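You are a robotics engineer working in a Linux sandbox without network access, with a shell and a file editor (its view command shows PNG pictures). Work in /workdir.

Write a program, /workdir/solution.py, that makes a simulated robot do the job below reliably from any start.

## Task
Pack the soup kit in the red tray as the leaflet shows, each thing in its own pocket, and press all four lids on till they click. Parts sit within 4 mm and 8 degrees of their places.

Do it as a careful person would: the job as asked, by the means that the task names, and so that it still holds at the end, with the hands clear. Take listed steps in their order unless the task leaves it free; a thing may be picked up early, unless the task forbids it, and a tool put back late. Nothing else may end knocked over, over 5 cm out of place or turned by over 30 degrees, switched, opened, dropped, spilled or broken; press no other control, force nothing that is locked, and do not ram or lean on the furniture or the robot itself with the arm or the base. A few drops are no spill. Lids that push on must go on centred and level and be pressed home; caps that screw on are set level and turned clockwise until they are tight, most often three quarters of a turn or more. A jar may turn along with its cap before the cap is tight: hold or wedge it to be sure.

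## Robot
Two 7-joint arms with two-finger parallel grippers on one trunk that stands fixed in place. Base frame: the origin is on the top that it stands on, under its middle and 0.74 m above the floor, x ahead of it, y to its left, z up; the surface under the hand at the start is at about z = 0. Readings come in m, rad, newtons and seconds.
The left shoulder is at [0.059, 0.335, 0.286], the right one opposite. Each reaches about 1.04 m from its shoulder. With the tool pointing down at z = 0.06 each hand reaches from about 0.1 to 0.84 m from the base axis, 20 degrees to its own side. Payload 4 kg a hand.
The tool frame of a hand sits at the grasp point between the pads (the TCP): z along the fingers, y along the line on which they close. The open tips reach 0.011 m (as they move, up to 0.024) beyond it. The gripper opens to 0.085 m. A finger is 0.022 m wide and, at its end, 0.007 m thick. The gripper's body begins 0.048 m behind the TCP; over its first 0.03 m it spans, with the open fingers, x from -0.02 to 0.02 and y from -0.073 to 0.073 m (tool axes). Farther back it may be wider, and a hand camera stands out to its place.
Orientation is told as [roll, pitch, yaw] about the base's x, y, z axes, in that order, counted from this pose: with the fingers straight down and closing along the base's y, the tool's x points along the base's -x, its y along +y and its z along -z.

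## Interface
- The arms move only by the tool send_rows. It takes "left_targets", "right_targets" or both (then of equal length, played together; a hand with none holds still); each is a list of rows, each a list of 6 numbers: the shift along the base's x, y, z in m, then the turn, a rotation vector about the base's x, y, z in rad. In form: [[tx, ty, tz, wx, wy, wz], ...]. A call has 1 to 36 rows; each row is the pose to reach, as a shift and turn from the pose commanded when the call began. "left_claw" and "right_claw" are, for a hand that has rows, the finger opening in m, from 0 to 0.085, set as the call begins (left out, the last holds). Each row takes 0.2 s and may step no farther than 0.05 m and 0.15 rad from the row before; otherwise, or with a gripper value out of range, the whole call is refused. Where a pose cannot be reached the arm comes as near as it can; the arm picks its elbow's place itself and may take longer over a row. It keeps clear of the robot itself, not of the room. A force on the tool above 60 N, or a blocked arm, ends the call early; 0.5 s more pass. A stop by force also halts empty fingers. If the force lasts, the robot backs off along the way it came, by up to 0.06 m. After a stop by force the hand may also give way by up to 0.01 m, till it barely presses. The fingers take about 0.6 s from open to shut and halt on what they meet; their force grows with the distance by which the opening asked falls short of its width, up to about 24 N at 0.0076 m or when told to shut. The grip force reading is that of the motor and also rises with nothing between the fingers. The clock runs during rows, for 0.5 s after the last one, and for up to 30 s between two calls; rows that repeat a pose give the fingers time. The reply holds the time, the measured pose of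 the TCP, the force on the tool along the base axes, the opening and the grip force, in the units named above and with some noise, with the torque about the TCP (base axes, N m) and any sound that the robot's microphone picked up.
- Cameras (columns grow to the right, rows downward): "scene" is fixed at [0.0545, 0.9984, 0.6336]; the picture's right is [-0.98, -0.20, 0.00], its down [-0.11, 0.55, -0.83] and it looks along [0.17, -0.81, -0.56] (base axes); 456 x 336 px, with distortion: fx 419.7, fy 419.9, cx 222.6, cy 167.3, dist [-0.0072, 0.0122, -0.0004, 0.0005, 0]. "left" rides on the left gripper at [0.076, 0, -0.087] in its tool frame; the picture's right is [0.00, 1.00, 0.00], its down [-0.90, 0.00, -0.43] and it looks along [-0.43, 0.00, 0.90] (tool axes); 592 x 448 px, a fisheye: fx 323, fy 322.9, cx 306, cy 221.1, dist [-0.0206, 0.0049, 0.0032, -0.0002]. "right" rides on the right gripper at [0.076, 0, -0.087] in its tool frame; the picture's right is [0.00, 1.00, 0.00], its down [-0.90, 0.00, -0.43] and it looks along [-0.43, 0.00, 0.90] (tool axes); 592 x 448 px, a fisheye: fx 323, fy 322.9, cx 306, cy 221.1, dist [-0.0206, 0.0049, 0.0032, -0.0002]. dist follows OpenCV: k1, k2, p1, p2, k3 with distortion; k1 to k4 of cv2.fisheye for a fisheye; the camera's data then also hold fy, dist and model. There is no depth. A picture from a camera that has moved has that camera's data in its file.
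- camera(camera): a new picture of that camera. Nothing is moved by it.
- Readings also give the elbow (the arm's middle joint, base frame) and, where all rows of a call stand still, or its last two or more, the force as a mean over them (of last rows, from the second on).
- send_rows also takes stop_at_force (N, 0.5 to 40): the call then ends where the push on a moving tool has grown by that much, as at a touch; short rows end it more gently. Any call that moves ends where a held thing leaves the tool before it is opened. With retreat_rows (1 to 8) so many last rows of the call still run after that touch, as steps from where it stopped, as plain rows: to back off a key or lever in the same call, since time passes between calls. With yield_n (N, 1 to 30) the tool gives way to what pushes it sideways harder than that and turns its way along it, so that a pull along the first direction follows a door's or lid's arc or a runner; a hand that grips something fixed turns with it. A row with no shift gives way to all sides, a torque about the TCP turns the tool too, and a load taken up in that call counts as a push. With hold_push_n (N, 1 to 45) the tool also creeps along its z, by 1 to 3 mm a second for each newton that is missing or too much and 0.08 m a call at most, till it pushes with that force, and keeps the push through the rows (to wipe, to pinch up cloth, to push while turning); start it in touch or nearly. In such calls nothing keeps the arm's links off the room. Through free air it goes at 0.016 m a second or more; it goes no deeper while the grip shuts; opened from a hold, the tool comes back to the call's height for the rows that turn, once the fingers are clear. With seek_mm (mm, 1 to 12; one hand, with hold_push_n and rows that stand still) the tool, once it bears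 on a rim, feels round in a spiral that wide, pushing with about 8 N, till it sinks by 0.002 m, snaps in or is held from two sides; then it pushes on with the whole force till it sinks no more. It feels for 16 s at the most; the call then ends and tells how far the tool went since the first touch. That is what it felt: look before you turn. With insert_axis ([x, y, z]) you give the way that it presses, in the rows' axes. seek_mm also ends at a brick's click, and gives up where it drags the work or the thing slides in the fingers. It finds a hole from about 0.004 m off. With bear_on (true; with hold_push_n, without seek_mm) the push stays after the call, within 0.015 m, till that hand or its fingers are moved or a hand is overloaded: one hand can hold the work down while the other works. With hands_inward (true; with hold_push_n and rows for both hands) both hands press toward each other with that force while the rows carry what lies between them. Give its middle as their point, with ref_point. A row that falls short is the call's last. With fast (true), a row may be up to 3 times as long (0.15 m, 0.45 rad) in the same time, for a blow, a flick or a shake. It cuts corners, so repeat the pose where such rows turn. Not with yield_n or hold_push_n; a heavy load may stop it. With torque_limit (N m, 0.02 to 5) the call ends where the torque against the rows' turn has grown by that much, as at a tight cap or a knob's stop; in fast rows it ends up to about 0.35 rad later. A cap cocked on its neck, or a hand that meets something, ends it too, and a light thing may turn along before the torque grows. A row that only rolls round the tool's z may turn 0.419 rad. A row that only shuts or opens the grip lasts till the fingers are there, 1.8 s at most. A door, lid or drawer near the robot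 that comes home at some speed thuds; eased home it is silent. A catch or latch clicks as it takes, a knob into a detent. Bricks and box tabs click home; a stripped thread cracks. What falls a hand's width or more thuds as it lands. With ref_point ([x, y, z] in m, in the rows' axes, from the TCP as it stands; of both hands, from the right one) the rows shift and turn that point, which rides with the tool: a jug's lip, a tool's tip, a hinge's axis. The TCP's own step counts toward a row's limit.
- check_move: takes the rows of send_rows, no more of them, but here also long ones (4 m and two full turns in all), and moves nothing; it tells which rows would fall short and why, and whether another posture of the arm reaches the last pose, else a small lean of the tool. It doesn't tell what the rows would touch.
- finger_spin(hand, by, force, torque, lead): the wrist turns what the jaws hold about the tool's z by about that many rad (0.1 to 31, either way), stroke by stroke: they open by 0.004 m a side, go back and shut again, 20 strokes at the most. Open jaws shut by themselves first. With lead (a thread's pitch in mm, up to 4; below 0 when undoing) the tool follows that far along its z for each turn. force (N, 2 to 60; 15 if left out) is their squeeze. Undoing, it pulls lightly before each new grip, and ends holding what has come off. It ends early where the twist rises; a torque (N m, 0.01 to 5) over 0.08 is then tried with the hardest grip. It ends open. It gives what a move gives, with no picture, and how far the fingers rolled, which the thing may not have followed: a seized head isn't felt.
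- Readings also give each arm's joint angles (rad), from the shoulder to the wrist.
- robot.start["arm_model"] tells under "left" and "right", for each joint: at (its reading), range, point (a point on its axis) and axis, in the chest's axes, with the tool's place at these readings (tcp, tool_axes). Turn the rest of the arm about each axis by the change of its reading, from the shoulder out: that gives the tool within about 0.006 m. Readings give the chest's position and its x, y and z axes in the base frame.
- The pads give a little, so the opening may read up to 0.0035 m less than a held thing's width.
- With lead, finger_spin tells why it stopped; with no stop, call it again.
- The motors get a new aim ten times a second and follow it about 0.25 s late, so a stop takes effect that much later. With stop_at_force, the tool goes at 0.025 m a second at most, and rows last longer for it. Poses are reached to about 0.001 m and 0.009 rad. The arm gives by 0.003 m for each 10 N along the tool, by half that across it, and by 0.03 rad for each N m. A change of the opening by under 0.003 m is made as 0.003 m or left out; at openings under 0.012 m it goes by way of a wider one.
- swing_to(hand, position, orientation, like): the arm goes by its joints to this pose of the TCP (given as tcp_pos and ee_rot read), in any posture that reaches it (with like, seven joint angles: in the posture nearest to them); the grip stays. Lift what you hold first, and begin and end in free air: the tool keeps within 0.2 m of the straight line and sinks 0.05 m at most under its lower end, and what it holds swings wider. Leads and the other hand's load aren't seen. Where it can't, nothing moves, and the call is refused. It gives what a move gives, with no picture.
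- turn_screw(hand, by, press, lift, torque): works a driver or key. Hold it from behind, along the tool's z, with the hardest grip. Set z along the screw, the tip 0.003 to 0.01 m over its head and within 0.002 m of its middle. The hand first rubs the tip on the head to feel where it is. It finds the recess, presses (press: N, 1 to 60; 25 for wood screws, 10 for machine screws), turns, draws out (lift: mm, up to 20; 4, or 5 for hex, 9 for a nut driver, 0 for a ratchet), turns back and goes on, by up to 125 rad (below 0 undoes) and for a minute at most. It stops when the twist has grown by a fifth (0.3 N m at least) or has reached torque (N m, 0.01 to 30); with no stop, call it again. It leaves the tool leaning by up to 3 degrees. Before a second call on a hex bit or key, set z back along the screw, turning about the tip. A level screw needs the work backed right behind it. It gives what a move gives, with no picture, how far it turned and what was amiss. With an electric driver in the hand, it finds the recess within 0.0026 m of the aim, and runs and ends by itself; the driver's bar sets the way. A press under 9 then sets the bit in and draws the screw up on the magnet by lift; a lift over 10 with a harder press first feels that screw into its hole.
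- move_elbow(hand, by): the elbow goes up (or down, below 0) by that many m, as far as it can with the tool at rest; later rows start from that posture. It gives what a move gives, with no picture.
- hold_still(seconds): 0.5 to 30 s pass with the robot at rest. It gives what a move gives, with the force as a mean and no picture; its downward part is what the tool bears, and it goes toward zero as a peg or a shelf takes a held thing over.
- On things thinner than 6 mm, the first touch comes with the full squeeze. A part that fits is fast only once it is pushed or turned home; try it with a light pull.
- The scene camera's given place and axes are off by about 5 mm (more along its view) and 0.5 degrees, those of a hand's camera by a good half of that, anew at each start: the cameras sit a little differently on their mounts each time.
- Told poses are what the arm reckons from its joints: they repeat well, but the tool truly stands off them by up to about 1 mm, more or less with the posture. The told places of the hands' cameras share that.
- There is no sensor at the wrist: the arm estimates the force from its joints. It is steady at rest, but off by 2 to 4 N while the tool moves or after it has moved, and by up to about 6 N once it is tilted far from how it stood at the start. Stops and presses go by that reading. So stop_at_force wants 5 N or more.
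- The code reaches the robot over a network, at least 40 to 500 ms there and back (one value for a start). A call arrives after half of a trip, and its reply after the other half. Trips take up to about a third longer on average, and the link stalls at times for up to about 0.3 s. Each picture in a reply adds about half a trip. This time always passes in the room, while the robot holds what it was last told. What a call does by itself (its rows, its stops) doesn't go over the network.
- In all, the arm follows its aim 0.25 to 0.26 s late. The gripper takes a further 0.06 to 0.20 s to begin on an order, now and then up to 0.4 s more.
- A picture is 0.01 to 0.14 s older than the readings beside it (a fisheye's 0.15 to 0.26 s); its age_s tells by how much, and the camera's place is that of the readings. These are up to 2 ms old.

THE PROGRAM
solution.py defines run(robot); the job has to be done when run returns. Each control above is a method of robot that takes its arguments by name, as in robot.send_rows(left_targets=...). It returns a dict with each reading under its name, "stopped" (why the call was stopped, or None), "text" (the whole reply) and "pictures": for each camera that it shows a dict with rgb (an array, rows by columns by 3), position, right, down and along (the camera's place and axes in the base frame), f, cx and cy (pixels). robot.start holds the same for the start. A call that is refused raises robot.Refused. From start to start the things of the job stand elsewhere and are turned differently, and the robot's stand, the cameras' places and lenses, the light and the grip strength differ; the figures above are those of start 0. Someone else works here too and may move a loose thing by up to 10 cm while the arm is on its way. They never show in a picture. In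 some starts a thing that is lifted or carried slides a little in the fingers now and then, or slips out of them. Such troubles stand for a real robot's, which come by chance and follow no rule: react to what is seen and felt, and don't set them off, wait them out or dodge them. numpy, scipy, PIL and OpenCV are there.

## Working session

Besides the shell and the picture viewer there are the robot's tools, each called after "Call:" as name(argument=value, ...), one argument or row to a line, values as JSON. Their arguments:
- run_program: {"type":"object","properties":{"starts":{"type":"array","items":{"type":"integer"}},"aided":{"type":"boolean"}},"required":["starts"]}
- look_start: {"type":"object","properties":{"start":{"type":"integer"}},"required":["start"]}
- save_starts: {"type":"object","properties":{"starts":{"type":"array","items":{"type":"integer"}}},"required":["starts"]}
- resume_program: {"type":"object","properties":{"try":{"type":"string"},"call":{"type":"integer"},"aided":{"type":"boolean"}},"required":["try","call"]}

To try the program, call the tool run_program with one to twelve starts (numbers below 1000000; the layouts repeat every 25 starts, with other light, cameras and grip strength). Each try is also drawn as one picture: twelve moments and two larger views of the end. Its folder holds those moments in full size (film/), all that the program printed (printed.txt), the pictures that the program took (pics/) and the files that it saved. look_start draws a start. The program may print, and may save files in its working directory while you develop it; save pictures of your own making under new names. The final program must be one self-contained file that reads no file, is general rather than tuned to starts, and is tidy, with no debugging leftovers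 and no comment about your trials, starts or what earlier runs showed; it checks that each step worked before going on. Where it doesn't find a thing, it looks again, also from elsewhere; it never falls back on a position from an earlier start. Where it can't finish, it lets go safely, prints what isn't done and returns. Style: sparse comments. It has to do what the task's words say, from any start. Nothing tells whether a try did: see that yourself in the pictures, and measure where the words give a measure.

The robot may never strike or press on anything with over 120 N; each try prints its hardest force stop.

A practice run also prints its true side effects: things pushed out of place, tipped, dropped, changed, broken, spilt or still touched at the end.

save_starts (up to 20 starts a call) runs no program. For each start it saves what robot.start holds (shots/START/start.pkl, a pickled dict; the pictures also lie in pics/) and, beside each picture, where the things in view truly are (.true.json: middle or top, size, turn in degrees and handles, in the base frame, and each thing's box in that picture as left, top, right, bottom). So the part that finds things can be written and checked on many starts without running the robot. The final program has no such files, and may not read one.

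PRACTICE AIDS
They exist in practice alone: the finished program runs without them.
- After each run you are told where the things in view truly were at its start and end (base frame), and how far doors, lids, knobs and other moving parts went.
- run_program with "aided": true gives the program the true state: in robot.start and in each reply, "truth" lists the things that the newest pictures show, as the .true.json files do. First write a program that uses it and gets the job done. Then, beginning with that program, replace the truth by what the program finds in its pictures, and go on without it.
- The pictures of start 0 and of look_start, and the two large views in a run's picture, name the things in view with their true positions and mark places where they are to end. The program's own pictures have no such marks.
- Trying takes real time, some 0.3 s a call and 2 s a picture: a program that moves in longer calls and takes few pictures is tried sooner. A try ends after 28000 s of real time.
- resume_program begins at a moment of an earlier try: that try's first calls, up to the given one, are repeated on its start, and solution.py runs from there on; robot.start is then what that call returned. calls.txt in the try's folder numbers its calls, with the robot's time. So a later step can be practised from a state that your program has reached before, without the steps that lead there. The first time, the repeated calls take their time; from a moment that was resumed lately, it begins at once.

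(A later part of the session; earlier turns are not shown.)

Call:
run_program(
  starts=[3,4,9,11,13,15,16,19],
  aided=true,
)

```text
start 3: the program ran to its end; ended at 1869 s after 1055 calls; force stops 0; side effects: none; picture: runs/044_start3/film.png
truly, at the start (base frame, m): black soup ball middle [0.205, 0.211, 0.023], turned -104.0 degrees; black soup ball middle [0.142, 0.425, 0.013], turned 98.0 degrees; black soup ball middle [0.229, 0.482, 0.023], turned -78.0 degrees; white fish ball middle [0.311, 0.335, 0.023], turned -89.0 degrees; white fish ball middle [0.312, 0.408, 0.023], turned -78.0 degrees; white fish ball middle [0.147, 0.494, 0.013], turned -128.0 degrees; fried tofu piece middle [0.453, 0.38, 0.022], turned -21.0 degrees; fried tofu piece middle [0.39, 0.505, 0.022], turned 31.0 degrees; dumpling middle [0.495, 0.32, 0.024], turned -2.0 degrees; dumpling middle [0.443, 0.553, 0.014], turned -179.0 degrees; small lime middle [0.316, 0.556, 0.013], turned -11.0 degrees; braised quail egg middle [0.471, 0.458, 0.022], turned 139.0 degrees; white seasoning pot middle [0.147, 0.225, 0.013], turned 152.0 degrees; yellow seasoning pot middle [0.194, -0.07, 0.023], turned -138.0 degrees; blue seasoning pot middle [0.141, 0.293, 0.013], turned -98.0 degrees; pot lid middle [0.2, 0.002, 0.015], turned 19.0 degrees
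truly, at the end (base frame, m): black soup ball middle [0.366, 0.256, 0.026], turned -164.0 degrees; black soup ball middle [0.365, 0.171, 0.026], turned 82.0 degrees; black soup ball middle [0.364, 0.213, 0.026], turned -126.0 degrees; white fish ball middle [0.323, 0.255, 0.026], turned -133.0 degrees; white fish ball middle [0.323, 0.213, 0.026], turned 13.0 degrees; white fish ball middle [0.322, 0.172, 0.026], turned -68.0 degrees; fried tofu piece middle [0.325, 0.088, 0.025], turned -90.0 degrees; fried tofu piece middle [0.325, 0.131, 0.025], turned -1.0 degrees; dumpling middle [0.37, 0.087, 0.027], turned -105.0 degrees; dumpling middle [0.371, 0.129, 0.027], turned -60.0 degrees; small lime middle [0.414, 0.084, 0.026], turned 125.0 degrees; braised quail egg middle [0.448, 0.086, 0.025], turned -144.0 degrees; white seasoning pot middle [0.432, 0.245, 0.026], turned 107.0 degrees; yellow seasoning pot middle [0.43, 0.186, 0.026], turned -135.0 degrees; blue seasoning pot middle [0.431, 0.129, 0.026], turned -68.0 degrees; pot lid middle [0.432, 0.245, 0.037], turned -32.0 degrees
759 Trouble: the dumpling was missed
1055 The kit is packed and all four lids have clicked.
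calls 1055 t 1868.7 cpu 135

start 4: the program ran to its end; ended at 1856 s after 927 calls; force stops 0; side effects: none; picture: runs/044_start4/film.png
truly, at the start (base frame, m): black soup ball middle [0.245, 0.222, 0.023], turned 147.0 degrees; black soup ball middle [0.139, 0.264, 0.013], turned 106.0 degrees; black soup ball middle [0.15, 0.337, 0.013], turned -159.0 degrees; white fish ball middle [0.311, 0.335, 0.023], turned -89.0 degrees; white fish ball middle [0.312, 0.408, 0.023], turned -78.0 degrees; white fish ball middle [0.31, 0.479, 0.023], turned -83.0 degrees; fried tofu piece middle [0.391, 0.331, 0.022], turned -115.0 degrees; fried tofu piece middle [0.525, 0.42, 0.018], turned 176.0 degrees; dumpling middle [0.477, 0.361, 0.024], turned 132.0 degrees; dumpling middle [0.465, 0.414, 0.024], turned -2.0 degrees; small lime middle [0.369, 0.534, 0.013], turned -173.0 degrees; braised quail egg middle [0.489, 0.485, 0.022], turned -37.0 degrees; white seasoning pot middle [0.172, 0.2, 0.013], turned 44.0 degrees; yellow seasoning pot middle [0.131, -0.04, 0.013], turned 172.0 degrees; blue seasoning pot middle [0.244, 0.491, 0.023], turned -29.0 degrees; pot lid middle [0.134, 0.117, 0.005], turned -100.0 degrees
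truly, at the end (base frame, m): black soup ball middle [0.364, 0.256, 0.026], turned 86.0 degrees; black soup ball middle [0.364, 0.214, 0.026], turned -178.0 degrees; black soup ball middle [0.364, 0.172, 0.026], turned -161.0 degrees; white fish ball middle [0.321, 0.256, 0.026], turned -133.0 degrees; white fish ball middle [0.321, 0.214, 0.026], turned 161.0 degrees; white fish ball middle [0.321, 0.171, 0.026], turned -53.0 degrees; fried tofu piece middle [0.325, 0.088, 0.025], turned -90.0 degrees; fried tofu piece middle [0.324, 0.13, 0.025], turned 90.0 degrees; dumpling middle [0.371, 0.088, 0.027], turned 147.0 degrees; dumpling middle [0.37, 0.13, 0.027], turned -31.0 degrees; small lime middle [0.414, 0.086, 0.026], turned 157.0 degrees; braised quail egg middle [0.447, 0.086, 0.025], turned 42.0 degrees; white seasoning pot middle [0.431, 0.247, 0.026], turned 81.0 degrees; yellow seasoning pot middle [0.43, 0.189, 0.026], turned 173.0 degrees; blue seasoning pot middle [0.431, 0.13, 0.026], turned -44.0 degrees; pot lid middle [0.431, 0.247, 0.037], turned -40.0 degrees
927 The kit is packed and all four lids have clicked.
calls 927 t 1855.4 cpu 107

start 9: the program ran to its end; ended at 1939 s after 1130 calls; force stops 0; side effects: none; picture: runs/044_start9/film.png
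truly, at the start (base frame, m): black soup ball middle [0.262, 0.171, 0.023], turned 116.0 degrees; black soup ball middle [0.162, 0.33, 0.013], turned -155.0 degrees; black soup ball middle [0.23, 0.482, 0.023], turned -78.0 degrees; white fish ball middle [0.311, 0.334, 0.023], turned -89.0 degrees; white fish ball middle [0.312, 0.407, 0.023], turned -78.0 degrees; white fish ball middle [0.134, 0.493, 0.013], turned 24.0 degrees; fried tofu piece middle [0.391, 0.331, 0.022], turned -115.0 degrees; fried tofu piece middle [0.484, 0.516, 0.022], turned 97.0 degrees; dumpling middle [0.49, 0.323, 0.024], turned -74.0 degrees; dumpling middle [0.403, 0.41, 0.024], turned 77.0 degrees; small lime middle [0.348, 0.592, 0.013], turned -175.0 degrees; braised quail egg middle [0.574, 0.419, 0.012], turned -97.0 degrees; white seasoning pot middle [0.171, 0.419, 0.013], turned 71.0 degrees; yellow seasoning pot middle [0.213, 0.064, 0.023], turned 125.0 degrees; blue seasoning pot middle [0.183, 0.264, 0.02], turned -49.0 degrees; pot lid middle [0.216, -0.019, 0.015], turned 178.0 degrees
truly, at the end (base frame, m): black soup ball middle [0.367, 0.259, 0.026], turned 55.0 degrees; black soup ball middle [0.367, 0.216, 0.026], turned -111.0 degrees; black soup ball middle [0.366, 0.175, 0.026], turned -126.0 degrees; white fish ball middle [0.325, 0.258, 0.026], turned -134.0 degrees; white fish ball middle [0.324, 0.217, 0.026], turned 161.0 degrees; white fish ball middle [0.325, 0.175, 0.026], turned -112.0 degrees; fried tofu piece middle [0.328, 0.09, 0.025], turned 180.0 degrees; fried tofu piece middle [0.328, 0.132, 0.025], turned 180.0 degrees; dumpling middle [0.373, 0.091, 0.027], turned -165.0 degrees; dumpling middle [0.372, 0.132, 0.027], turned 47.0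 degrees; small lime middle [0.416, 0.088, 0.026], turned -159.0 degrees; braised quail egg middle [0.452, 0.087, 0.025], turned -168.0 degrees; white seasoning pot middle [0.433, 0.248, 0.026], turned 72.0 degrees; yellow seasoning pot middle [0.432, 0.191, 0.026], turned 127.0 degrees; blue seasoning pot middle [0.432, 0.132, 0.026], turned 164.0 degrees; pot lid middle [0.433, 0.248, 0.037], turned 28.0 degrees
332 Trouble: there is no room to set the pot lid down
1130 The kit is packed and all four lids have clicked.
calls 1130 t 1938.6 cpu 154

start 11: the program ran to its end; ended at 1615 s after 935 calls; force stops 0; side effects: none; picture: runs/044_start11/film.png
truly, at the start (base frame, m): black soup ball middle [0.197, 0.509, 0.023], turned -155.0 degrees; black soup ball middle [0.139, 0.307, 0.013], turned -89.0 degrees; black soup ball middle [0.151, 0.254, 0.013], turned -75.0 degrees; white fish ball middle [0.311, 0.335, 0.023], turned -89.0 degrees; white fish ball middle [0.312, 0.408, 0.023], turned -78.0 degrees; white fish ball middle [0.31, 0.479, 0.023], turned -83.0 degrees; fried tofu piece middle [0.361, 0.378, 0.022], turned -68.0 degrees; fried tofu piece middle [0.418, 0.39, 0.022], turned -169.0 degrees; dumpling middle [0.472, 0.33, 0.024], turned -91.0 degrees; dumpling middle [0.478, 0.556, 0.015], turned -7.0 degrees; small lime middle [0.377, 0.443, 0.023], turned -136.0 degrees; braised quail egg middle [0.499, 0.438, 0.022], turned 150.0 degrees; white seasoning pot middle [0.216, 0.287, 0.023], turned -108.0 degrees; yellow seasoning pot middle [0.166, 0.146, 0.013], turned 166.0 degrees; blue seasoning pot middle [0.138, 0.421, 0.013], turned 81.0 degrees; pot lid middle [0.206, 0.008, 0.015], turned 43.0 degrees
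truly, at the end (base frame, m): black soup ball middle [0.364, 0.173, 0.026], turned 144.0 degrees; black soup ball middle [0.363, 0.216, 0.026], turned -76.0 degrees; black soup ball middle [0.364, 0.257, 0.026], turned -46.0 degrees; white fish ball middle [0.321, 0.257, 0.026], turned -134.0 degrees; white fish ball middle [0.322, 0.214, 0.026], turned -20.0 degrees; white fish ball middle [0.322, 0.173, 0.026], turned 172.0 degrees; fried tofu piece middle [0.325, 0.09, 0.025], turned 0.0 degrees; fried tofu piece middle [0.325, 0.131, 0.025], turned -179.0 degrees; dumpling middle [0.37, 0.09, 0.027], turned -76.0 degrees; dumpling middle [0.37, 0.131, 0.027], turned 60.0 degrees; small lime middle [0.412, 0.087, 0.026], turned -152.0 degrees; braised quail egg middle [0.446, 0.087, 0.025], turned -136.0 degrees; white seasoning pot middle [0.429, 0.248, 0.026], turned -109.0 degrees; yellow seasoning pot middle [0.43, 0.19, 0.026], turned -164.0 degrees; blue seasoning pot middle [0.43, 0.131, 0.026], turned 66.0 degrees; pot lid middle [0.43, 0.19, 0.037], turned 74.0 degrees
935 The kit is packed and all four lids have clicked.
calls 935 t 1615.2 cpu 118

start 13: the program ran to its end; ended at 2172 s after 1068 calls; force stops 0; side effects: none; picture: runs/044_start13/film.png
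truly, at the start (base frame, m): black soup ball middle [0.245, 0.31, 0.023], turned -60.0 degrees; black soup ball middle [0.147, 0.357, 0.013], turned 117.0 degrees; black soup ball middle [0.141, 0.192, 0.013], turned 133.0 degrees; white fish ball middle [0.311, 0.234, 0.023], turned -89.0 degrees; white fish ball middle [0.312, 0.307, 0.023], turned -78.0 degrees; white fish ball middle [0.31, 0.379, 0.023], turned -83.0 degrees; fried tofu piece middle [0.417, 0.263, 0.022], turned 47.0 degrees; fried tofu piece middle [0.524, 0.415, 0.018], turned 151.0 degrees; dumpling middle [0.473, 0.23, 0.024], turned -91.0 degrees; dumpling middle [0.469, 0.305, 0.024], turned -80.0 degrees; small lime middle [0.351, 0.436, 0.013], turned -59.0 degrees; braised quail egg middle [0.415, 0.333, 0.022], turned -178.0 degrees; white seasoning pot middle [0.152, 0.259, 0.013], turned -168.0 degrees; yellow seasoning pot middle [0.148, -0.171, 0.013], turned 5.0 degrees; blue seasoning pot middle [0.243, 0.212, 0.023], turned -35.0 degrees; pot lid middle [0.213, -0.121, 0.015], turned 110.0 degrees
truly, at the end (base frame, m): black soup ball middle [0.368, 0.114, 0.026], turned -42.0 degrees; black soup ball middle [0.368, 0.07, 0.026], turned 160.0 degrees; black soup ball middle [0.368, 0.155, 0.026], turned 57.0 degrees; white fish ball middle [0.325, 0.155, 0.026], turned -132.0 degrees; white fish ball middle [0.325, 0.113, 0.026], turned -64.0 degrees; white fish ball middle [0.326, 0.072, 0.026], turned -127.0 degrees; fried tofu piece middle [0.33, -0.013, 0.025], turned 1.0 degrees; fried tofu piece middle [0.329, 0.028, 0.025], turned 90.0 degrees; dumpling middle [0.375, -0.014, 0.027], turned -75.0 degrees; dumpling middle [0.374, 0.028, 0.027], turned -111.0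 degrees; small lime middle [0.417, -0.015, 0.026], turned -89.0 degrees; braised quail egg middle [0.451, -0.016, 0.025], turned 94.0 degrees; white seasoning pot middle [0.434, 0.145, 0.026], turned -109.0 degrees; yellow seasoning pot middle [0.435, 0.086, 0.026], turned -70.0 degrees; blue seasoning pot middle [0.434, 0.028, 0.026], turned -6.0 degrees; pot lid middle [0.434, 0.145, 0.037], turned 140.0 degrees
solution.py:1428: UserWarning: Gimbal lock detected. Setting third angle to zero since it is not possible to uniquely determine all angles.
  try: r = f(*a, **k)
339 Trouble: it found no way there; nothing moved
1068 The kit is packed and all four lids have clicked.
calls 1068 t 2172.3 cpu 136

start 15: the program ran to its end; ended at 1681 s after 885 calls; force stops 0; side effects: none; picture: runs/044_start15/film.png
truly, at the start (base frame, m): black soup ball middle [0.265, 0.288, 0.023], turned 166.0 degrees; black soup ball middle [0.132, 0.245, 0.013], turned -91.0 degrees; black soup ball middle [0.229, 0.432, 0.023], turned -78.0 degrees; white fish ball middle [0.157, 0.416, 0.013], turned -71.0 degrees; white fish ball middle [0.312, 0.358, 0.023], turned -78.0 degrees; white fish ball middle [0.31, 0.429, 0.023], turned -83.0 degrees; fried tofu piece middle [0.372, 0.3, 0.022], turned -6.0 degrees; fried tofu piece middle [0.407, 0.364, 0.022], turned -33.0 degrees; dumpling middle [0.472, 0.28, 0.024], turned -91.0 degrees; dumpling middle [0.515, 0.501, 0.014], turned 171.0 degrees; small lime middle [0.361, 0.431, 0.023], turned -152.0 degrees; braised quail egg middle [0.436, 0.501, 0.011], turned -45.0 degrees; white seasoning pot middle [0.154, 0.362, 0.013], turned -96.0 degrees; yellow seasoning pot middle [0.162, 0.108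, 0.013], turned 52.0 degrees; blue seasoning pot middle [0.245, 0.217, 0.023], turned 39.0 degrees; pot lid middle [0.258, 0.089, 0.015], turned 179.0 degrees
truly, at the end (base frame, m): black soup ball middle [0.364, 0.206, 0.026], turned 107.0 degrees; black soup ball middle [0.363, 0.164, 0.026], turned -120.0 degrees; black soup ball middle [0.362, 0.122, 0.026], turned -124.0 degrees; white fish ball middle [0.322, 0.122, 0.026], turned -67.0 degrees; white fish ball middle [0.323, 0.206, 0.026], turned -47.0 degrees; white fish ball middle [0.323, 0.165, 0.026], turned -157.0 degrees; fried tofu piece middle [0.324, 0.037, 0.025], turned -90.0 degrees; fried tofu piece middle [0.324, 0.081, 0.025], turned -1.0 degrees; dumpling middle [0.369, 0.039, 0.027], turned -75.0 degrees; dumpling middle [0.369, 0.079, 0.027], turned -135.0 degrees; small lime middle [0.412, 0.036, 0.026], turned 177.0 degrees; braised quail egg middle [0.449, 0.034, 0.025], turned 79.0 degrees; white seasoning pot middle [0.43, 0.197, 0.026], turned -113.0 degrees; yellow seasoning pot middle [0.428, 0.138, 0.026], turned 38.0 degrees; blue seasoning pot middle [0.43, 0.081, 0.026], turned 53.0 degrees; pot lid middle [0.43, 0.197, 0.037], turned 58.0 degrees
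885 The kit is packed and all four lids have clicked.
calls 885 t 1681.0 cpu 108

start 16: the program ran to its end; ended at 2436 s after 1217 calls; force stops 0; side effects: none; picture: runs/044_start16/film.png
truly, at the start (base frame, m): black soup ball middle [0.205, 0.332, 0.023], turned 48.0 degrees; black soup ball middle [0.136, 0.507, 0.013], turned -27.0 degrees; black soup ball middle [0.229, 0.482, 0.023], turned -78.0 degrees; white fish ball middle [0.311, 0.335, 0.023], turned -89.0 degrees; white fish ball middle [0.312, 0.408, 0.023], turned -78.0 degrees; white fish ball middle [0.31, 0.479, 0.023], turned -83.0 degrees; fried tofu piece middle [0.403, 0.354, 0.022], turned -23.0 degrees; fried tofu piece middle [0.391, 0.404, 0.022], turned -99.0 degrees; dumpling middle [0.472, 0.33, 0.024], turned -91.0 degrees; dumpling middle [0.483, 0.389, 0.024], turned 77.0 degrees; small lime middle [0.322, 0.541, 0.013], turned 46.0 degrees; braised quail egg middle [0.483, 0.512, 0.022], turned -43.0 degrees; white seasoning pot middle [0.216, 0.172, 0.023], turned -167.0 degrees; yellow seasoning pot middle [0.163, -0.056, 0.013], turned 147.0 degrees; blue seasoning pot middle [0.181, 0.239, 0.019], turned -40.0 degrees; pot lid middle [0.096, 0.147, 0.005], turned -70.0 degrees
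truly, at the end (base frame, m): black soup ball middle [0.365, 0.258, 0.026], turned 80.0 degrees; black soup ball middle [0.364, 0.175, 0.026], turned -86.0 degrees; black soup ball middle [0.365, 0.216, 0.026], turned -125.0 degrees; white fish ball middle [0.323, 0.257, 0.026], turned -134.0 degrees; white fish ball middle [0.323, 0.217, 0.026], turned 174.0 degrees; white fish ball middle [0.323, 0.174, 0.026], turned -54.0 degrees; fried tofu piece middle [0.326, 0.09, 0.025], turned -1.0 degrees; fried tofu piece middle [0.326, 0.133, 0.025], turned -90.0 degrees; dumpling middle [0.372, 0.091, 0.027], turned -75.0 degrees; dumpling middle [0.37, 0.132, 0.027], turned 16.0 degrees; small lime middle [0.414, 0.089, 0.026], turned -165.0 degrees; braised quail egg middle [0.448, 0.089, 0.025], turned 33.0 degrees; white seasoning pot middle [0.432, 0.249, 0.026], turned -121.0 degrees; yellow seasoning pot middle [0.432, 0.19, 0.026], turned 93.0 degrees; blue seasoning pot middle [0.431, 0.133, 0.026], turned -15.0 degrees; pot lid middle [0.432, 0.19, 0.037], turned -27.0 degrees
139 Trouble: stopped in row 3 (left hand): the held thing left the tool; the commanded pose is now the measured one
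228 Trouble: the yellow pot is not where it was
961 Trouble: the dumpling was missed
1217 The kit is packed and all four lids have clicked.
calls 1217 t 2435.9 cpu 197

start 19: the program ran to its end; ended at 1928 s after 1034 calls; force stops 0; side effects: none; picture: runs/044_start19/film.png
truly, at the start (base frame, m): black soup ball middle [0.134, 0.27, 0.013], turned 131.0 degrees; black soup ball middle [0.229, 0.307, 0.023], turned -93.0 degrees; black soup ball middle [0.229, 0.382, 0.023], turned -78.0 degrees; white fish ball middle [0.311, 0.235, 0.023], turned -89.0 degrees; white fish ball middle [0.148, 0.086, 0.013], turned -60.0 degrees; white fish ball middle [0.158, 0.363, 0.013], turned 118.0 degrees; fried tofu piece middle [0.405, 0.223, 0.022], turned -104.0 degrees; fried tofu piece middle [0.444, 0.308, 0.022], turned 64.0 degrees; dumpling middle [0.472, 0.23, 0.024], turned -91.0 degrees; dumpling middle [0.462, 0.455, 0.014], turned 13.0 degrees; small lime middle [0.362, 0.393, 0.023], turned -93.0 degrees; braised quail egg middle [0.495, 0.291, 0.022], turned 139.0 degrees; white seasoning pot middle [0.255, 0.081, 0.023], turned 7.0 degrees; yellow seasoning pot middle [0.149, -0.064, 0.013], turned -18.0 degrees; blue seasoning pot middle [0.164, 0.174, 0.013], turned 92.0 degrees; pot lid middle [0.178, 0.023, 0.011], turned 0.0 degrees
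truly, at the end (base frame, m): black soup ball middle [0.366, 0.115, 0.026], turned 115.0 degrees; black soup ball middle [0.364, 0.156, 0.026], turned -34.0 degrees; black soup ball middle [0.365, 0.073, 0.026], turned -62.0 degrees; white fish ball middle [0.323, 0.156, 0.026], turned -133.0 degrees; white fish ball middle [0.323, 0.115, 0.026], turned -46.0 degrees; white fish ball middle [0.323, 0.072, 0.026], turned 107.0 degrees; fried tofu piece middle [0.326, -0.012, 0.025], turned -90.0 degrees; fried tofu piece middle [0.325, 0.031, 0.025], turned 90.0 degrees; dumpling middle [0.37, -0.011, 0.027], turned -75.0 degrees; dumpling middle [0.371, 0.031, 0.027], turned -150.0 degrees; small lime middle [0.414, -0.014, 0.026], turned -106.0 degrees; braised quail egg middle [0.448, -0.014, 0.025], turned 105.0 degrees; white seasoning pot middle [0.431, 0.147, 0.026], turned 6.0 degrees; yellow seasoning pot middle [0.431, 0.089, 0.026], turned -32.0 degrees; blue seasoning pot middle [0.431, 0.031, 0.026], turned 122.0 degrees; pot lid middle [0.431, 0.147, 0.037], turned 46.0 degrees
288 Trouble: the pot lid was missed
353 Trouble: no pot lid is in sight
1034 The kit is packed and all four lids have clicked.
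calls 1034 t 1928.3 cpu 187
```

View /workdir/runs/044_start15/film.png

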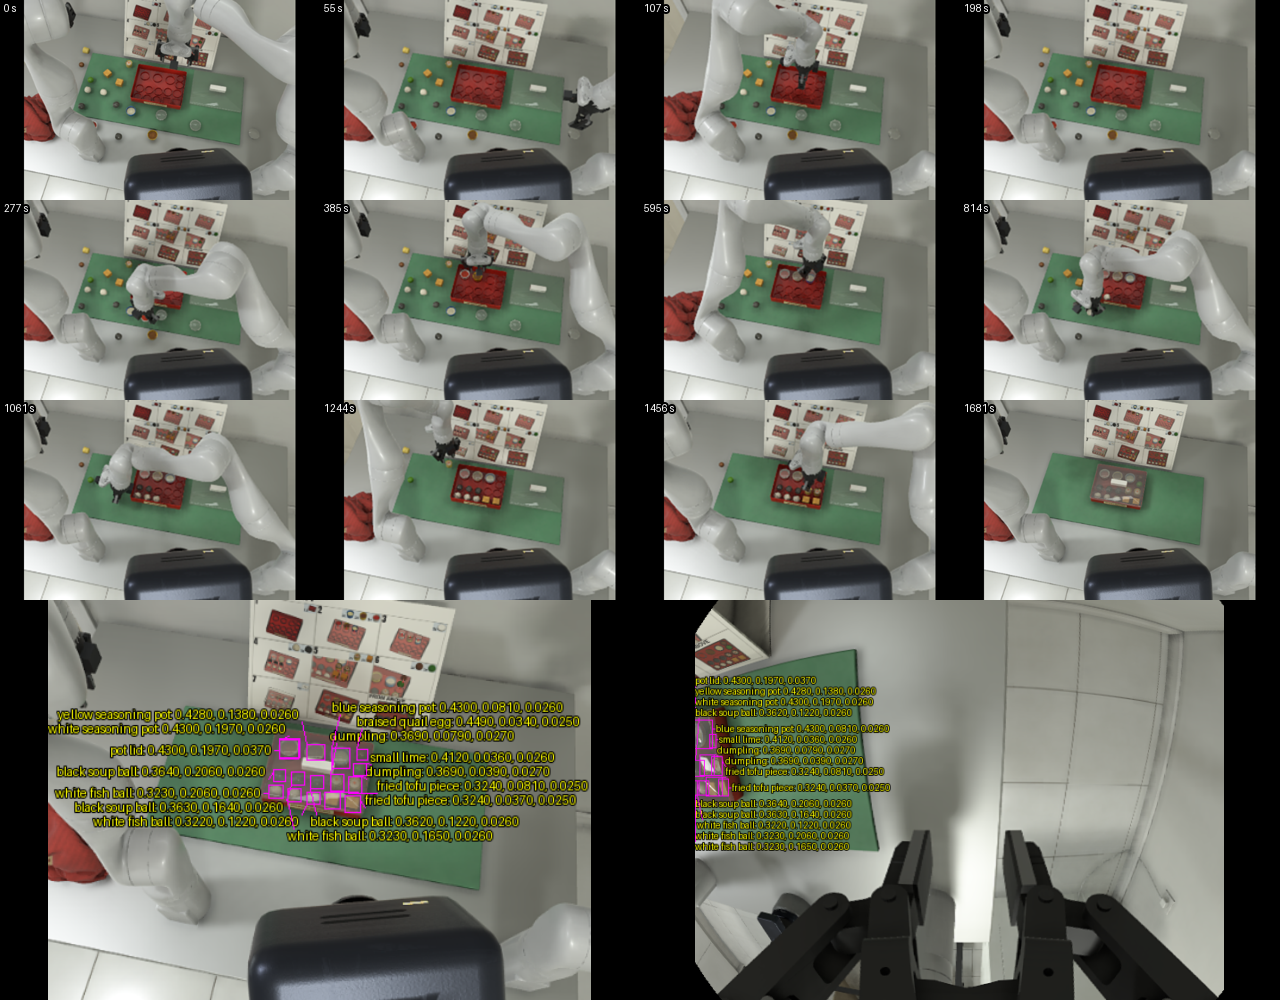

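```bash
cd /workdir; cp -r src tmp/src_v3; for s in 3 4 9 11 13 15 16 19; do echo == $s; grep -E "check_pocket <egg|SLIDE|strays|STOPPED|REFUSED" runs/044_start$s/log.txt | cut -c1-200; done; ls runs/044_start3 runs/044_start3/film
```

```text
== 3
 201  390.9      strays <egg [318.9 249.3  24.5] tilt 0 yaw 0 s0.38>
 277  525.1     SLIDE yellow seasoning pot [ 0.7  0.5 13.3] tilt 0
 279  527.7    SLIDE yellow seasoning pot [-0.2 -0.5 11.7] tilt 0
 429  798.7      strays <black ball [210.9 565.5  13. ] tilt 0 yaw 0 s0.26>
1017 1815.3     fit in check_pocket <egg [448.5  87.2  24.5] tilt 0 yaw 90 s0.64> moved [0.6 1.3 0. ] colour 0.14  | true braised quail egg [ 0.5 -0.2  0.5]
1017 1815.3     fit in check_pocket <egg [448.4  87.2  25.3] tilt 0 yaw 90 s0.64> moved [-0.1 -0.   0.8] colour 0.15  | true braised quail egg [ 0.6 -0.2 -0.3]
1029 1825.0   fit in check_pocket <egg [448.6  87.8  24.5] tilt 0 yaw 90 s0.60> moved [0.6 1.8 0. ] colour 0.24  | true braised quail egg [ 0.4 -0.8  0.5]
1029 1825.0   fit in check_pocket <egg [447.9  87.6  26.3] tilt 0 yaw 90 s0.61> moved [-0.6 -0.2  1.8] colour 0.24  | true braised quail egg [ 1.1 -0.6 -1.3]
== 4
 128  292.3      strays <blue pot [200.4 -73.8  22.8] tilt 14 yaw 1 s0.34>
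 279  606.0     SLIDE yellow seasoning pot [ 0.7  0.5 15.2] tilt 3
 282  611.5     SLIDE yellow seasoning pot [-1.5  0.8 16. ] tilt 1
 285  616.9     SLIDE yellow seasoning pot [ 0.8  0.5 16.7] tilt 3
 293  629.1     SLIDE yellow seasoning pot [-1.7 -1.2 17.1] tilt 0
 297  636.7     SLIDE yellow seasoning pot [ 0.4  1.3 13.6] tilt 0
 300  641.4    SLIDE yellow seasoning pot [-0.1  0.8 11.6] tilt 0
 336  714.9     SLIDE blue seasoning pot [ 0.4 -0.  14.2] tilt 0
 337  716.3    SLIDE blue seasoning pot [-0.6 -0.3 12. ] tilt 0
 707 1447.0    SLIDE fried tofu piece [-1.3 -0.7 -1.4] tilt 26
 873 1771.2     fit in check_pocket <egg [446.2  87.3  24.5] tilt 0 yaw 90 s0.69> moved [-1.1  0.5  0. ] colour 0.21  | true braised quail egg [ 0.8 -1.3  0.5]
 873 1771.2     fit in check_pocket <egg [446.3  87.2  24. ] tilt 0 yaw 90 s0.69> moved [ 0.1 -0.1 -0.5] colour 0.22  | true braised quail egg [ 0.7 -1.2  1. ]
 887 1787.6   fit in check_pocket <egg [447.   86.2  24.5] tilt 0 yaw 90 s0.63> moved [-0.3 -0.5  0. ] colour 0.20  | true braised quail egg [ 0.  -0.2  0.5]
 887 1787.6   fit in check_pocket <egg [446.7  86.2  25.9] tilt 0 yaw 90 s0.63> moved [-0.3 -0.   1.4] colour 0.19  | true braised quail egg [ 0.3 -0.2 -0.9]
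== 9
 115  233.7      strays <white ball [181.1 294.7  13. ] tilt 0 yaw 0 s0.29>
 160  313.5    SLIDE yellow seasoning pot [-1.7 -1.1 -0.2] tilt 1
 202  380.8    SLIDE blue seasoning pot [ 0.1 -0.3 -2.3] tilt 32
 214  410.6      strays <egg [316.2 258.3  39.7] tilt 0 yaw 0 s0.26>
 283  519.8     SLIDE pot lid [ 1.1 -1.4 -1.1] tilt 0
 430  815.3     SLIDE yellow seasoning pot [-0.2 -0.8 17.3] tilt 0
 436  824.1     SLIDE yellow seasoning pot [-1.2 -0.6 13.3] tilt 3
 465  883.5     SLIDE blue seasoning pot [ 1.1 -0.2 17.3] tilt 0
 472  892.8     SLIDE blue seasoning pot [-0.5 -1.  14.3] tilt 0
 473  893.9    SLIDE blue seasoning pot [-0.2 -0.2 12.1] tilt 0
 507  951.6      SLIDE white fish ball [-2.   0.1 -0.5] tilt 0
 625 1138.2      SLIDE white fish ball [ 1.6 -0.6  1.2] tilt 0
 732 1321.6    SLIDE black soup ball [-2.   0.4  0.7] tilt 1
 757 1363.3    SLIDE black soup ball [-1.2 -2.2  0.3] tilt 0
 949 1661.0     STOPPED stopped in row 5 (left hand): the held thing left the tool; the commanded pose is now the measured one
1080 1874.3     fit in check_pocket <egg [452.   88.5  24.5] tilt 0 yaw 90 s0.68> moved [ 2.8 -0.6  0. ] colour 0.16  | true braised quail egg [ 0.  -0.5  0.5]
1080 1874.3     fit in check_pocket <egg [451.9  88.6  24.8] tilt 0 yaw 90 s0.68> moved [-0.   0.   0.3] colour 0.16  | true braised quail egg [ 0.1 -0.6  0.2]
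1094 1886.2   fit in check_pocket <egg [452.6  88.9  24.5] tilt 0 yaw 90 s0.63> moved [ 3.2 -0.5  0. ] colour 0.21  | true braised quail egg [-0.6 -0.9  0.5]
1094 1886.2   fit in check_pocket <egg [452.   88.8  25.3] tilt 0 yaw 90 s0.63> moved [-0.5 -0.1  0.8] colour 0.22  | true braised quail egg [-0.  -0.8 -0.3]
== 11
 196  385.7      strays <white ball [180.6 318.9  13. ] tilt 0 yaw 0 s0.27>
 242  464.6     SLIDE white seasoning pot [-1.   0.3 14.2] tilt 0
 243  465.8    SLIDE white seasoning pot [-0.5  0.1 12.2] tilt 0
 287  538.5    SLIDE pot lid [ 0.9 -0.1 -3.3] tilt 0
 326  621.4     SLIDE blue seasoning pot [-0.5  0.3 14. ] tilt 0
 327  622.6    SLIDE blue seasoning pot [-0.3 -0.4 12. ] tilt 0
 891 1556.1     fit in check_pocket <egg [445.6  89.1  24.5] tilt 0 yaw 90 s0.62> moved [-1.7  1.5  0. ] colour 0.13  | true braised quail egg [ 0.4 -1.1  0.5]
 891 1556.1     fit in check_pocket <egg [445.5  89.4  26.1] tilt 0 yaw 90 s0.64> moved [-0.1  0.3  1.6] colour 0.13  | true braised quail egg [ 0.5 -1.4 -1.1]
 903 1565.9   fit in check_pocket <egg [445.4  88.1  24.5] tilt 0 yaw 90 s0.62> moved [-1.8  0.3  0. ] colour 0.18  | true braised quail egg [ 0.6 -0.1  0.5]
 903 1565.9   fit in check_pocket <egg [445.6  88.1  24.1] tilt 0 yaw 90 s0.62> moved [ 0.1 -0.  -0.4] colour 0.18  | true braised quail egg [ 0.4 -0.1  0.9]
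== 13
 100  246.9     SLIDE white seasoning pot [-2.2 -0.4  0. ] tilt 1
 113  270.8      strays <egg [321.3 145.9  51. ] tilt 0 yaw 0 s0.62>
 155  379.9     SLIDE yellow seasoning pot [ 2.5  1.2 -0.4] tilt 9
 287  638.0     SLIDE yellow seasoning pot [ 1.9 -1.6 18.4] tilt 12
 291  644.4     SLIDE yellow seasoning pot [ 0.9 -0.7 14.5] tilt 12
 295  652.1     SLIDE yellow seasoning pot [-2.4 -0.9 16.9] tilt 1
 298  657.8     SLIDE yellow seasoning pot [ 0.7 -1.3 17.2] tilt 2
 312  679.6     SLIDE yellow seasoning pot [-0.1  1.6 17.2] tilt 1
 321  693.7     SLIDE yellow seasoning pot [ 0.4 -1.2 15.4] tilt 3
 329  705.8     SLIDE yellow seasoning pot [-1.   0.4 16.8] tilt 1
 339  725.6     REFUSED swing_to it found no way there; nothing moved
 436  967.2     SLIDE yellow seasoning pot [ 0.4 -0.2 14.6] tilt 0
 437  968.7    SLIDE yellow seasoning pot [ 0.6 -0.5 12. ] tilt 0
 504 1108.3     SLIDE blue seasoning pot [ 0.5  0.1 16.4] tilt 2
 513 1122.0     SLIDE blue seasoning pot [-0.5 -0.4 14.6] tilt 0
 514 1123.5    SLIDE blue seasoning pot [-0.4 -0.  11.9] tilt 0
 541 1183.5      SLIDE white fish ball [-2.   0.4 -0.4] tilt 1
 574 1240.4    SLIDE white fish ball [-2.3  1.  -0.1] tilt 0
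 575 1243.3    SLIDE white fish ball [-1.9  1.   2.2] tilt 0
 609 1302.6     SLIDE white fish ball [-2.  -0.9 -0. ] tilt 1
 631 1345.9    SLIDE white fish ball [-2.  -0.5  0.1] tilt 0
 703 1474.6    SLIDE black soup ball [-1.9  0.7  0.3] tilt 0
 843 1760.0     SLIDE fried tofu piece [-0.7 -0.3 -2.3] tilt 3
1024 2097.5     fit in check_pocket <egg [449.3 -15.8  24.5] tilt 0 yaw 90 s0.70> moved [-0.7 -0.6  0. ] colour 0.20  | true braised quail egg [ 0.7 -0.2  0.5]
1024 2097.5     fit in check_pocket <egg [449.3 -15.7  24.8] tilt 0 yaw 90 s0.70> moved [-0.   0.1  0.3] colour 0.20  | true braised quail egg [ 0.7 -0.3  0.2]
1036 2111.5   fit in check_pocket <egg [450.1 -15.3  24.5] tilt 0 yaw 90 s0.64> moved [-0.2 -0.6  0. ] colour 0.20  | true braised quail egg [-0.1 -0.7  0.5]
1036 2111.5   fit in check_pocket <egg [450.2 -15.3  24.2] tilt 0 yaw 90 s0.64> moved [ 0.1 -0.  -0.3] colour 0.21  | true braised quail egg [-0.2 -0.7  0.8]
== 15
 117  269.7      strays <egg [316.1 194.8  32.1] tilt 0 yaw 0 s0.42>
 256  533.4     SLIDE yellow seasoning pot [-0.  -0.4 13.8] tilt 0
 257  534.7    SLIDE yellow seasoning pot [ 0.1  0.1 11.5] tilt 0
 289  601.2     SLIDE blue seasoning pot [ 0.8  0.6 14.2] tilt 0
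 290  602.6    SLIDE blue seasoning pot [ 0.8  0.6 12.2] tilt 0
 837 1607.8     fit in check_pocket <egg [448.4  34.   24.5] tilt 0 yaw 90 s0.68> moved [ 2.2 -2.4  0. ] colour 0.18  | true braised quail egg [ 1.6 -0.   0.5]
 837 1607.8     fit in check_pocket <egg [448.2  34.2  25.2] tilt 0 yaw 90 s0.69> moved [-0.1  0.2  0.7] colour 0.18  | true braised quail egg [ 1.8 -0.2 -0.2]
 851 1623.0   fit in check_pocket <egg [449.1  34.7  24.5] tilt 0 yaw 90 s0.65> moved [ 2.9 -1.9  0. ] colour 0.17  | true braised quail egg [ 0.9 -0.7  0.5]
 851 1623.0   fit in check_pocket <egg [448.8  34.6  25.4] tilt 0 yaw 90 s0.65> moved [-0.3 -0.1  0.9] colour 0.17  | true braised quail egg [ 1.2 -0.6 -0.4]
== 16
 139  307.4    STOPPED stopped in row 3 (left hand): the held thing left the tool; the commanded pose is now the measured one
 353  817.0     SLIDE blue seasoning pot [ 1.  -1.3 -1.6] tilt 4
 371  846.3      strays <egg [323.1 213.4  45.6] tilt 0 yaw 0 s0.32>
 417  934.9     SLIDE white seasoning pot [ 0.4 -0.4 13.6] tilt 0
 419  938.1    SLIDE white seasoning pot [-0.6 -0.  11.8] tilt 0
 452 1001.9    SLIDE pot lid [-1.1 -0.2 -3. ] tilt 0
 520 1143.1     SLIDE blue seasoning pot [-0.6  1.2 16.6] tilt 0
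 527 1153.8     SLIDE blue seasoning pot [-1.4 -0.1 13.8] tilt 0
 530 1158.6    SLIDE blue seasoning pot [-1.5  0.3 11.2] tilt 0
 889 1828.2     STOPPED stopped in row 5 (left hand): the held thing left the tool; the commanded pose is now the measured one
1151 2332.9     fit in check_pocket <egg [445.1  87.5  24.5] tilt 0 yaw 90 s0.66> moved [-1.3  0.6  0. ] colour 0.16  | true braised quail egg [ 1.9 -0.5  0.5]
1151 2332.9     fit in check_pocket <egg [445.1  87.6  25.2] tilt 0 yaw 90 s0.67> moved [-0.   0.1  0.7] colour 0.15  | true braised quail egg [ 1.9 -0.6 -0.2]
1167 2350.2   fit in check_pocket <egg [445.1  87.5  24.5] tilt 0 yaw 90 s0.66> moved [-1.4  0.7  0. ] colour 0.19  | true braised quail egg [ 1.9 -0.5  0.5]
1167 2350.2   fit in check_pocket <egg [444.9  87.5  25.1] tilt 0 yaw 90 s0.66> moved [-0.2  0.   0.6] colour 0.19  | true braised quail egg [ 2.1 -0.5 -0.1]
== 19
  93  198.7      strays <dumpling [319.9 118.1  29.9] tilt 7 yaw 0 s0.31> <egg [320.5  83.5  40.4] tilt 0 yaw 0 s0.25>
 220  419.7      strays <dumpling [319.6  67.2  36.2] tilt 8 yaw 0 s0.34> <egg [321.5 102.3  37.1] tilt 0 yaw 0 s0.32>
 270  520.0     SLIDE yellow seasoning pot [ 1.2 -0.8 13.3] tilt 0
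 272  522.7    SLIDE yellow seasoning pot [ 1.1  0.4 11.5] tilt 1
 457  956.8     SLIDE blue seasoning pot [ 0.1 -0.7 13.9] tilt 0
 459  959.5    SLIDE blue seasoning pot [-0.2 -0.1 11.8] tilt 0
 984 1861.0     fit in check_pocket <egg [447.  -12.8  24.5] tilt 0 yaw 90 s0.66> moved [-0.6  0.1  0. ] colour 0.20  | true braised quail egg [ 1.  -0.2  0.5]
 984 1861.0     fit in check_pocket <egg [447.  -12.9  24.2] tilt 0 yaw 90 s0.66> moved [-0.  -0.1 -0.3] colour 0.20  | true braised quail egg [ 1.  -0.1  0.8]
1000 1875.1   fit in check_pocket <egg [447.5 -12.4  24.5] tilt 0 yaw 90 s0.63> moved [0.2 0.2 0. ] colour 0.21  | true braised quail egg [ 0.5 -0.6  0.5]
1000 1875.1   fit in check_pocket <egg [447.5 -12.3  24.5] tilt 0 yaw 90 s0.63> moved [ 0.  0. -0.] colour 0.21  | true braised quail egg [ 0.5 -0.7  0.5]
runs/044_start3:
calls.txt
film
film.png
log.txt
pics
printed.txt
solution.py
texts.txt
views.jsonl
world824.pkl
world84.pkl

runs/044_start3/film:
00_0s.png
01_56s.png
02_125s.png
03_217s.png
04_302s.png
05_468s.png
06_644s.png
07_981s.png
08_1145s.png
09_1345s.png
10_1660s.png
11_1869s.png
```

```bash
cd /workdir; f(){ awk -v a=$2 -v b=$3 '$1>=a && $1<=b' runs/044_start$1/log.txt | cut -c1-${4:-190}; }; echo 13; f 13 262 345; echo 9; f 9 262 335
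```

```text
13
 262  590.0    grip 58.0 -> at [ 96.7 107.8  87.6] ax(yaw 105 slant 0) F [ 1.9 -0.9  1. ] open 58.0/0.0N 
 270  602.7    settle err [ 0.1  0.6 -0.2] 
 272  603.8    fit in pick <pot lid [116.5  34.4   4.5] tilt 0 yaw 0 s0.55> moved [ 0.8 -0.1  0. ] colour 0.00 
 274  612.9    lower True to [118.3  33.   23.9] at [118.1  32.2  23.7] ax(yaw 150 slant 0) F [1.2 0.6 0.4] open 58.0/0.0N 
 274  612.9    settle err [-0.2 -0.8 -0.2] 
 275  615.2    grip 0.0 -> at [118.1  32.4  23.9] ax(yaw 150 slant 0) F [1.1 0.7 0.4] open 44.9/40.5N 
 276  617.9   press_on 4
 279  622.9    fit in check_hold <pot lid [364.6 128.1  98.5] tilt 0 yaw 150 s0.72> moved [ 0.   0.  -1.8] colour 0.00 
 279  622.9    fit in aim <yellow pot [432.6  87.2  26. ] tilt 0 yaw 90 s0.90> moved [-1.  -1.7  0. ] colour 0.18  | true yellow seasoning pot [0.4 1.8 3. ]
 286  634.9     settle err [ 0.2 -0.1 -0.1] 
 286  634.9    bring [[434.9  89.5  56.4], ax(yaw -135 slant 0)] 
 287  638.0     SLIDE yellow seasoning pot [ 1.9 -1.6 18.4] tilt 12
 287  638.0    lower True to [434.9  89.5  66.4] at [435.2  89.   66.8] ax(yaw -135 slant 0) F [ 2.2 -0.4  0.2] open 44.9/40.6N 
 290  641.8    settle err [-0.1 -0.1 -0.8] 
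 291  644.4     SLIDE yellow seasoning pot [ 0.9 -0.7 14.5] tilt 12
 292  646.3    lower False to [434.9  89.5  59.4] at [435.   90.3  62.7] ax(yaw -135 slant 1) F [ 1.2 -2.   4.9] open 44.9/40.8N 
 294  648.9    settle err [ 0.2  0.1 -0.2] 
 295  652.1     SLIDE yellow seasoning pot [-2.4 -0.9 16.9] tilt 1
 295  652.1    lower False to [435.8  90.5  59.4] at [436.7  90.3  62.3] ax(yaw -135 slant 0) F [-0.6 -1.6  5.7] open 44.9/40.2N 
 297  654.6    settle err [0.2 0.  0.3] 
 298  657.8     SLIDE yellow seasoning pot [ 0.7 -1.3 17.2] tilt 2
 298  657.8    lower False to [433.9  88.5  59.4] at [434.8  88.8  62.6] ax(yaw -135 slant 0) F [ 3.2 -0.8  4.3] open 44.9/40.2N 
 304  665.4    settle err [-0.  -0.2  0.5] 
 305  668.6    lower False to [436.2  89.1  59.4] at [436.1  89.8  62. ] ax(yaw -135 slant 0) F [-0.6 -0.7  5.9] open 44.9/40.5N 
 311  676.2    settle err [-0.1 -0.3 -0.1] 
 312  679.6     SLIDE yellow seasoning pot [-0.1  1.6 17.2] tilt 1
 313  681.5    lower False to [433.5  89.8  59.4] at [434.3  90.5  62.4] ax(yaw -135 slant 0) F [ 1.5 -2.1  5.8] open 44.9/40.2N 
 320  690.5    settle err [0.2 0.1 0.5] 
 321  693.7     SLIDE yellow seasoning pot [ 0.4 -1.2 15.4] tilt 3
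 321  693.7    lower False to [435.2  88.1  59.4] at [435.7  88.8  61.8] ax(yaw -135 slant 1) F [ 0.2 -0.2  4.1] open 44.9/40.5N 
 328  702.6    settle err [-0.2  0.1 -0. ] 
 329  705.8     SLIDE yellow seasoning pot [-1.   0.4 16.8] tilt 1
 329  705.8    lower False to [434.5  90.8  59.4] at [435.6  90.5  62.2] ax(yaw -135 slant 0) F [ 0.9 -1.1  6.7] open 44.9/40.3N 
 332  709.6    settle err [ 0.1  0.1 -0.3] 
 333  712.9    lower False to [434.9  89.5  59.4] at [435.3  89.5  61.9] ax(yaw -135 slant 0) F [ 0.6 -1.9  3.2] open 44.9/40.3N 
 334  714.6    turn_over
 338  725.6     grip 58.0 -> at [329.7 540.1 299.3] ax(yaw -90 slant 6) F [-1.4  0.4 -0.7] open 58.4/0.0N 
 339  725.6     REFUSED swing_to it found no way there; nothing moved
 339  725.6  PRINT Trouble: it found no way there; nothing moved
 339  725.6  recover
 339  725.6   set_aside <pot lid [115.7  34.5   4.5] tilt 0 yaw 0 s0.50>
 343  735.8     settle err [ 0.1 -0.2 -0.3] 
 343  735.8    bring [[253.2  50.   33.9], ax(yaw 180 slant 0)] 
 345  743.1    lower True to [253.2  50.   33.9] at [252.7  49.5  34.3] ax(yaw 180 slant 0) F [ 1.9 -1.5  1. ] open 44.9/40.4N 
 345  743.1    let_go
9
 263  490.6    held pot lid true offset in tool [ 0.6 -0.6 -0.7] open 45.5
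 263  490.6    fit in check_hold <pot lid [379.  193.1  99.8] tilt 0 yaw -135 s0.73> moved [ 0.   0.  -0.5] colour 0.00  | true pot lid [0.  0.9 1.2]
 263  490.6    fit in aim <white pot [431.3 245.5  26. ] tilt 0 yaw 90 s0.90> moved [0.3 0.2 0. ] colour 0.04  | true white seasoning pot [-1.3  0.5 -0. ]
 264  492.5     settle err [-0.1  0.4 -0.6] 
 264  492.5    bring [[429.5 243.6  56.7], ax(yaw -135 slant 0)] 
 265  495.2    lower True to [429.5 243.6  66.7] at [429.7 243.6  67.3] ax(yaw -135 slant 0) F [-0.5  0.8 -0.3] open 45.5/44.1N 
 267  497.1    settle err [ 0.  -0.2  0.4] 
 268  499.5    lower False to [429.5 243.6  59.7] at [429.9 244.2  62.2] ax(yaw -135 slant 0) F [-1.3  0.1  3.5] open 45.5/43.8N 
 272  503.3    settle err [0.1 0.3 0.3] 
 274  507.6    lower False to [430.5 244.6  59.7] at [431.  245.   62.1] ax(yaw -135 slant 0) F [-1.  -0.2  3.8] open 45.5/43.8N 
 277  510.5    settle err [-0.3 -0.  -0.1] 
 278  513.2    lower False to [428.5 242.6  59.7] at [428.9 242.9  62.4] ax(yaw -135 slant 0) F [-1.4  1.   2.6] open 45.5/44.5N 
 280  515.1    settle err [-0.1  0.1 -0.2] 
 281  517.9    lower False to [430.8 243.3  59.7] at [430.7 243.4  62.4] ax(yaw -135 slant 0) F [-1.9  1.1  2.4] open 45.5/43.8N 
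 283  519.8     SLIDE pot lid [ 1.1 -1.4 -1.1] tilt 0
 284  520.8    settle err [ 0.1 -0.3 -0.4] 
 285  523.5    lower False to [428.1 244.   59.7] at [427.9 244.4  62.6] ax(yaw -135 slant 0) F [-0.4  1.3  2. ] open 45.5/44.0N 
 287  525.5    settle err [-0.4  0.   0. ] 
 289  530.0    lower False to [429.9 242.3  59.7] at [430.3 242.8  62. ] ax(yaw -135 slant 0) F [0.6 2.  3.4] open 45.5/43.9N 
 292  532.8    settle err [0.1 0.1 0.7] 
 293  535.8    lower False to [429.1 245.   59.7] at [429.7 245.5  62.3] ax(yaw -135 slant 0) F [-0.7 -0.9  3.6] open 45.5/43.5N 
 297  539.6    settle err [ 0.2 -0.   0.2] 
 298  542.6    lower True to [429.5 243.6  59.7] at [429.4 243.8  60. ] ax(yaw -135 slant 0) F [-0.6  0.  -0.6] open 45.5/43.5N 
 302  548.1    HEARD snap
 302  548.1    let_go
 303  550.3     grip 50.0 -> at [430.3 244.5  55.5] ax(yaw -135 slant 0) F [-0.5 -0.5 -1.1] open 50.5/0.1N 
 304  552.2  transfer 4
 304  552.2   plan [<left off [ 0.   0.  22.2] pitch 0>, [[218.1 -90.3  33.9], ax(yaw -90 slant 0)], True] 
 304  552.2   use left
 308  561.3   grip 58.0 -> at [330.2 540.  299.8] ax(yaw -90 slant 6) F [-1.3 -1.2 -0.7] open 58.4/0.1N 
 318  579.4   locate <pot lid [219.7 -89.6  14.5] tilt 0 yaw 0 s0.65> 
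 318  579.4   plan [<left off [ 0.   0.  19.4] pitch 0>, [[219.7 -89.6  33.9], ax(yaw -165 slant 0)], True] 
 318  579.4   pick <pot lid [219.7 -89.6  14.5] tilt 0 yaw 0 s0.65> <left off [ 0.   0.  19.4] pitch 0> [219.7 -89.6  33.9] ax(yaw -165 slant 0)
 319  581.7    grip 58.0 -> at [  80.7 -127.    84.5] ax(yaw -165 slant 34) F [-0.5  0.5 -1.6] open 58.4/0.0N 
 322  585.8    settle err [-0.1 -0.3 -0.5] 
 324  586.5    fit in pick <pot lid [219.9 -89.   14.5] tilt 0 yaw 0 s0.70> moved [0.3 0.6 0. ] colour 0.00 
 325  592.8    lower True to [219.7 -89.6  33.9] at [220.1 -88.6  33.4] ax(yaw -165 slant 0) F [0.5 0.2 0.4] open 58.4/0.1N 
 327  594.7    settle err [ 0.1  0.7 -0.3] 
 328  596.7    grip 0.0 -> at [219.5 -89.5  33.6] ax(yaw -165 slant 0) F [-0.4  0.  -1.2] open 45.5/43.5N 
 329  598.8   press_on 4
 332  603.2    fit in check_hold <pot lid [377.6 133.7 102.4] tilt 0 yaw -135 s0.69> moved [0.  0.  1.5] colour 0.00 
 332  603.2    fit in aim <yellow pot [431.2 191.2  26. ] tilt 0 yaw 90 s0.90> moved [0.1 4.  0. ] colour 0.12  | true yellow seasoning pot [-0.2 -0.2 -0. ]
 332  603.2  PRINT Trouble: there is no room to set the pot lid down
 332  603.2  recover
 332  603.2   set_aside <pot lid [219.7 -89.6  14.5] tilt 0 yaw 0 s0.65>
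 335  607.7     settle err [-0.4 -0.1  0.4] 
 335  607.7    bring [[289.9   9.9  33.6], ax(yaw -135 slant 0)] 
```

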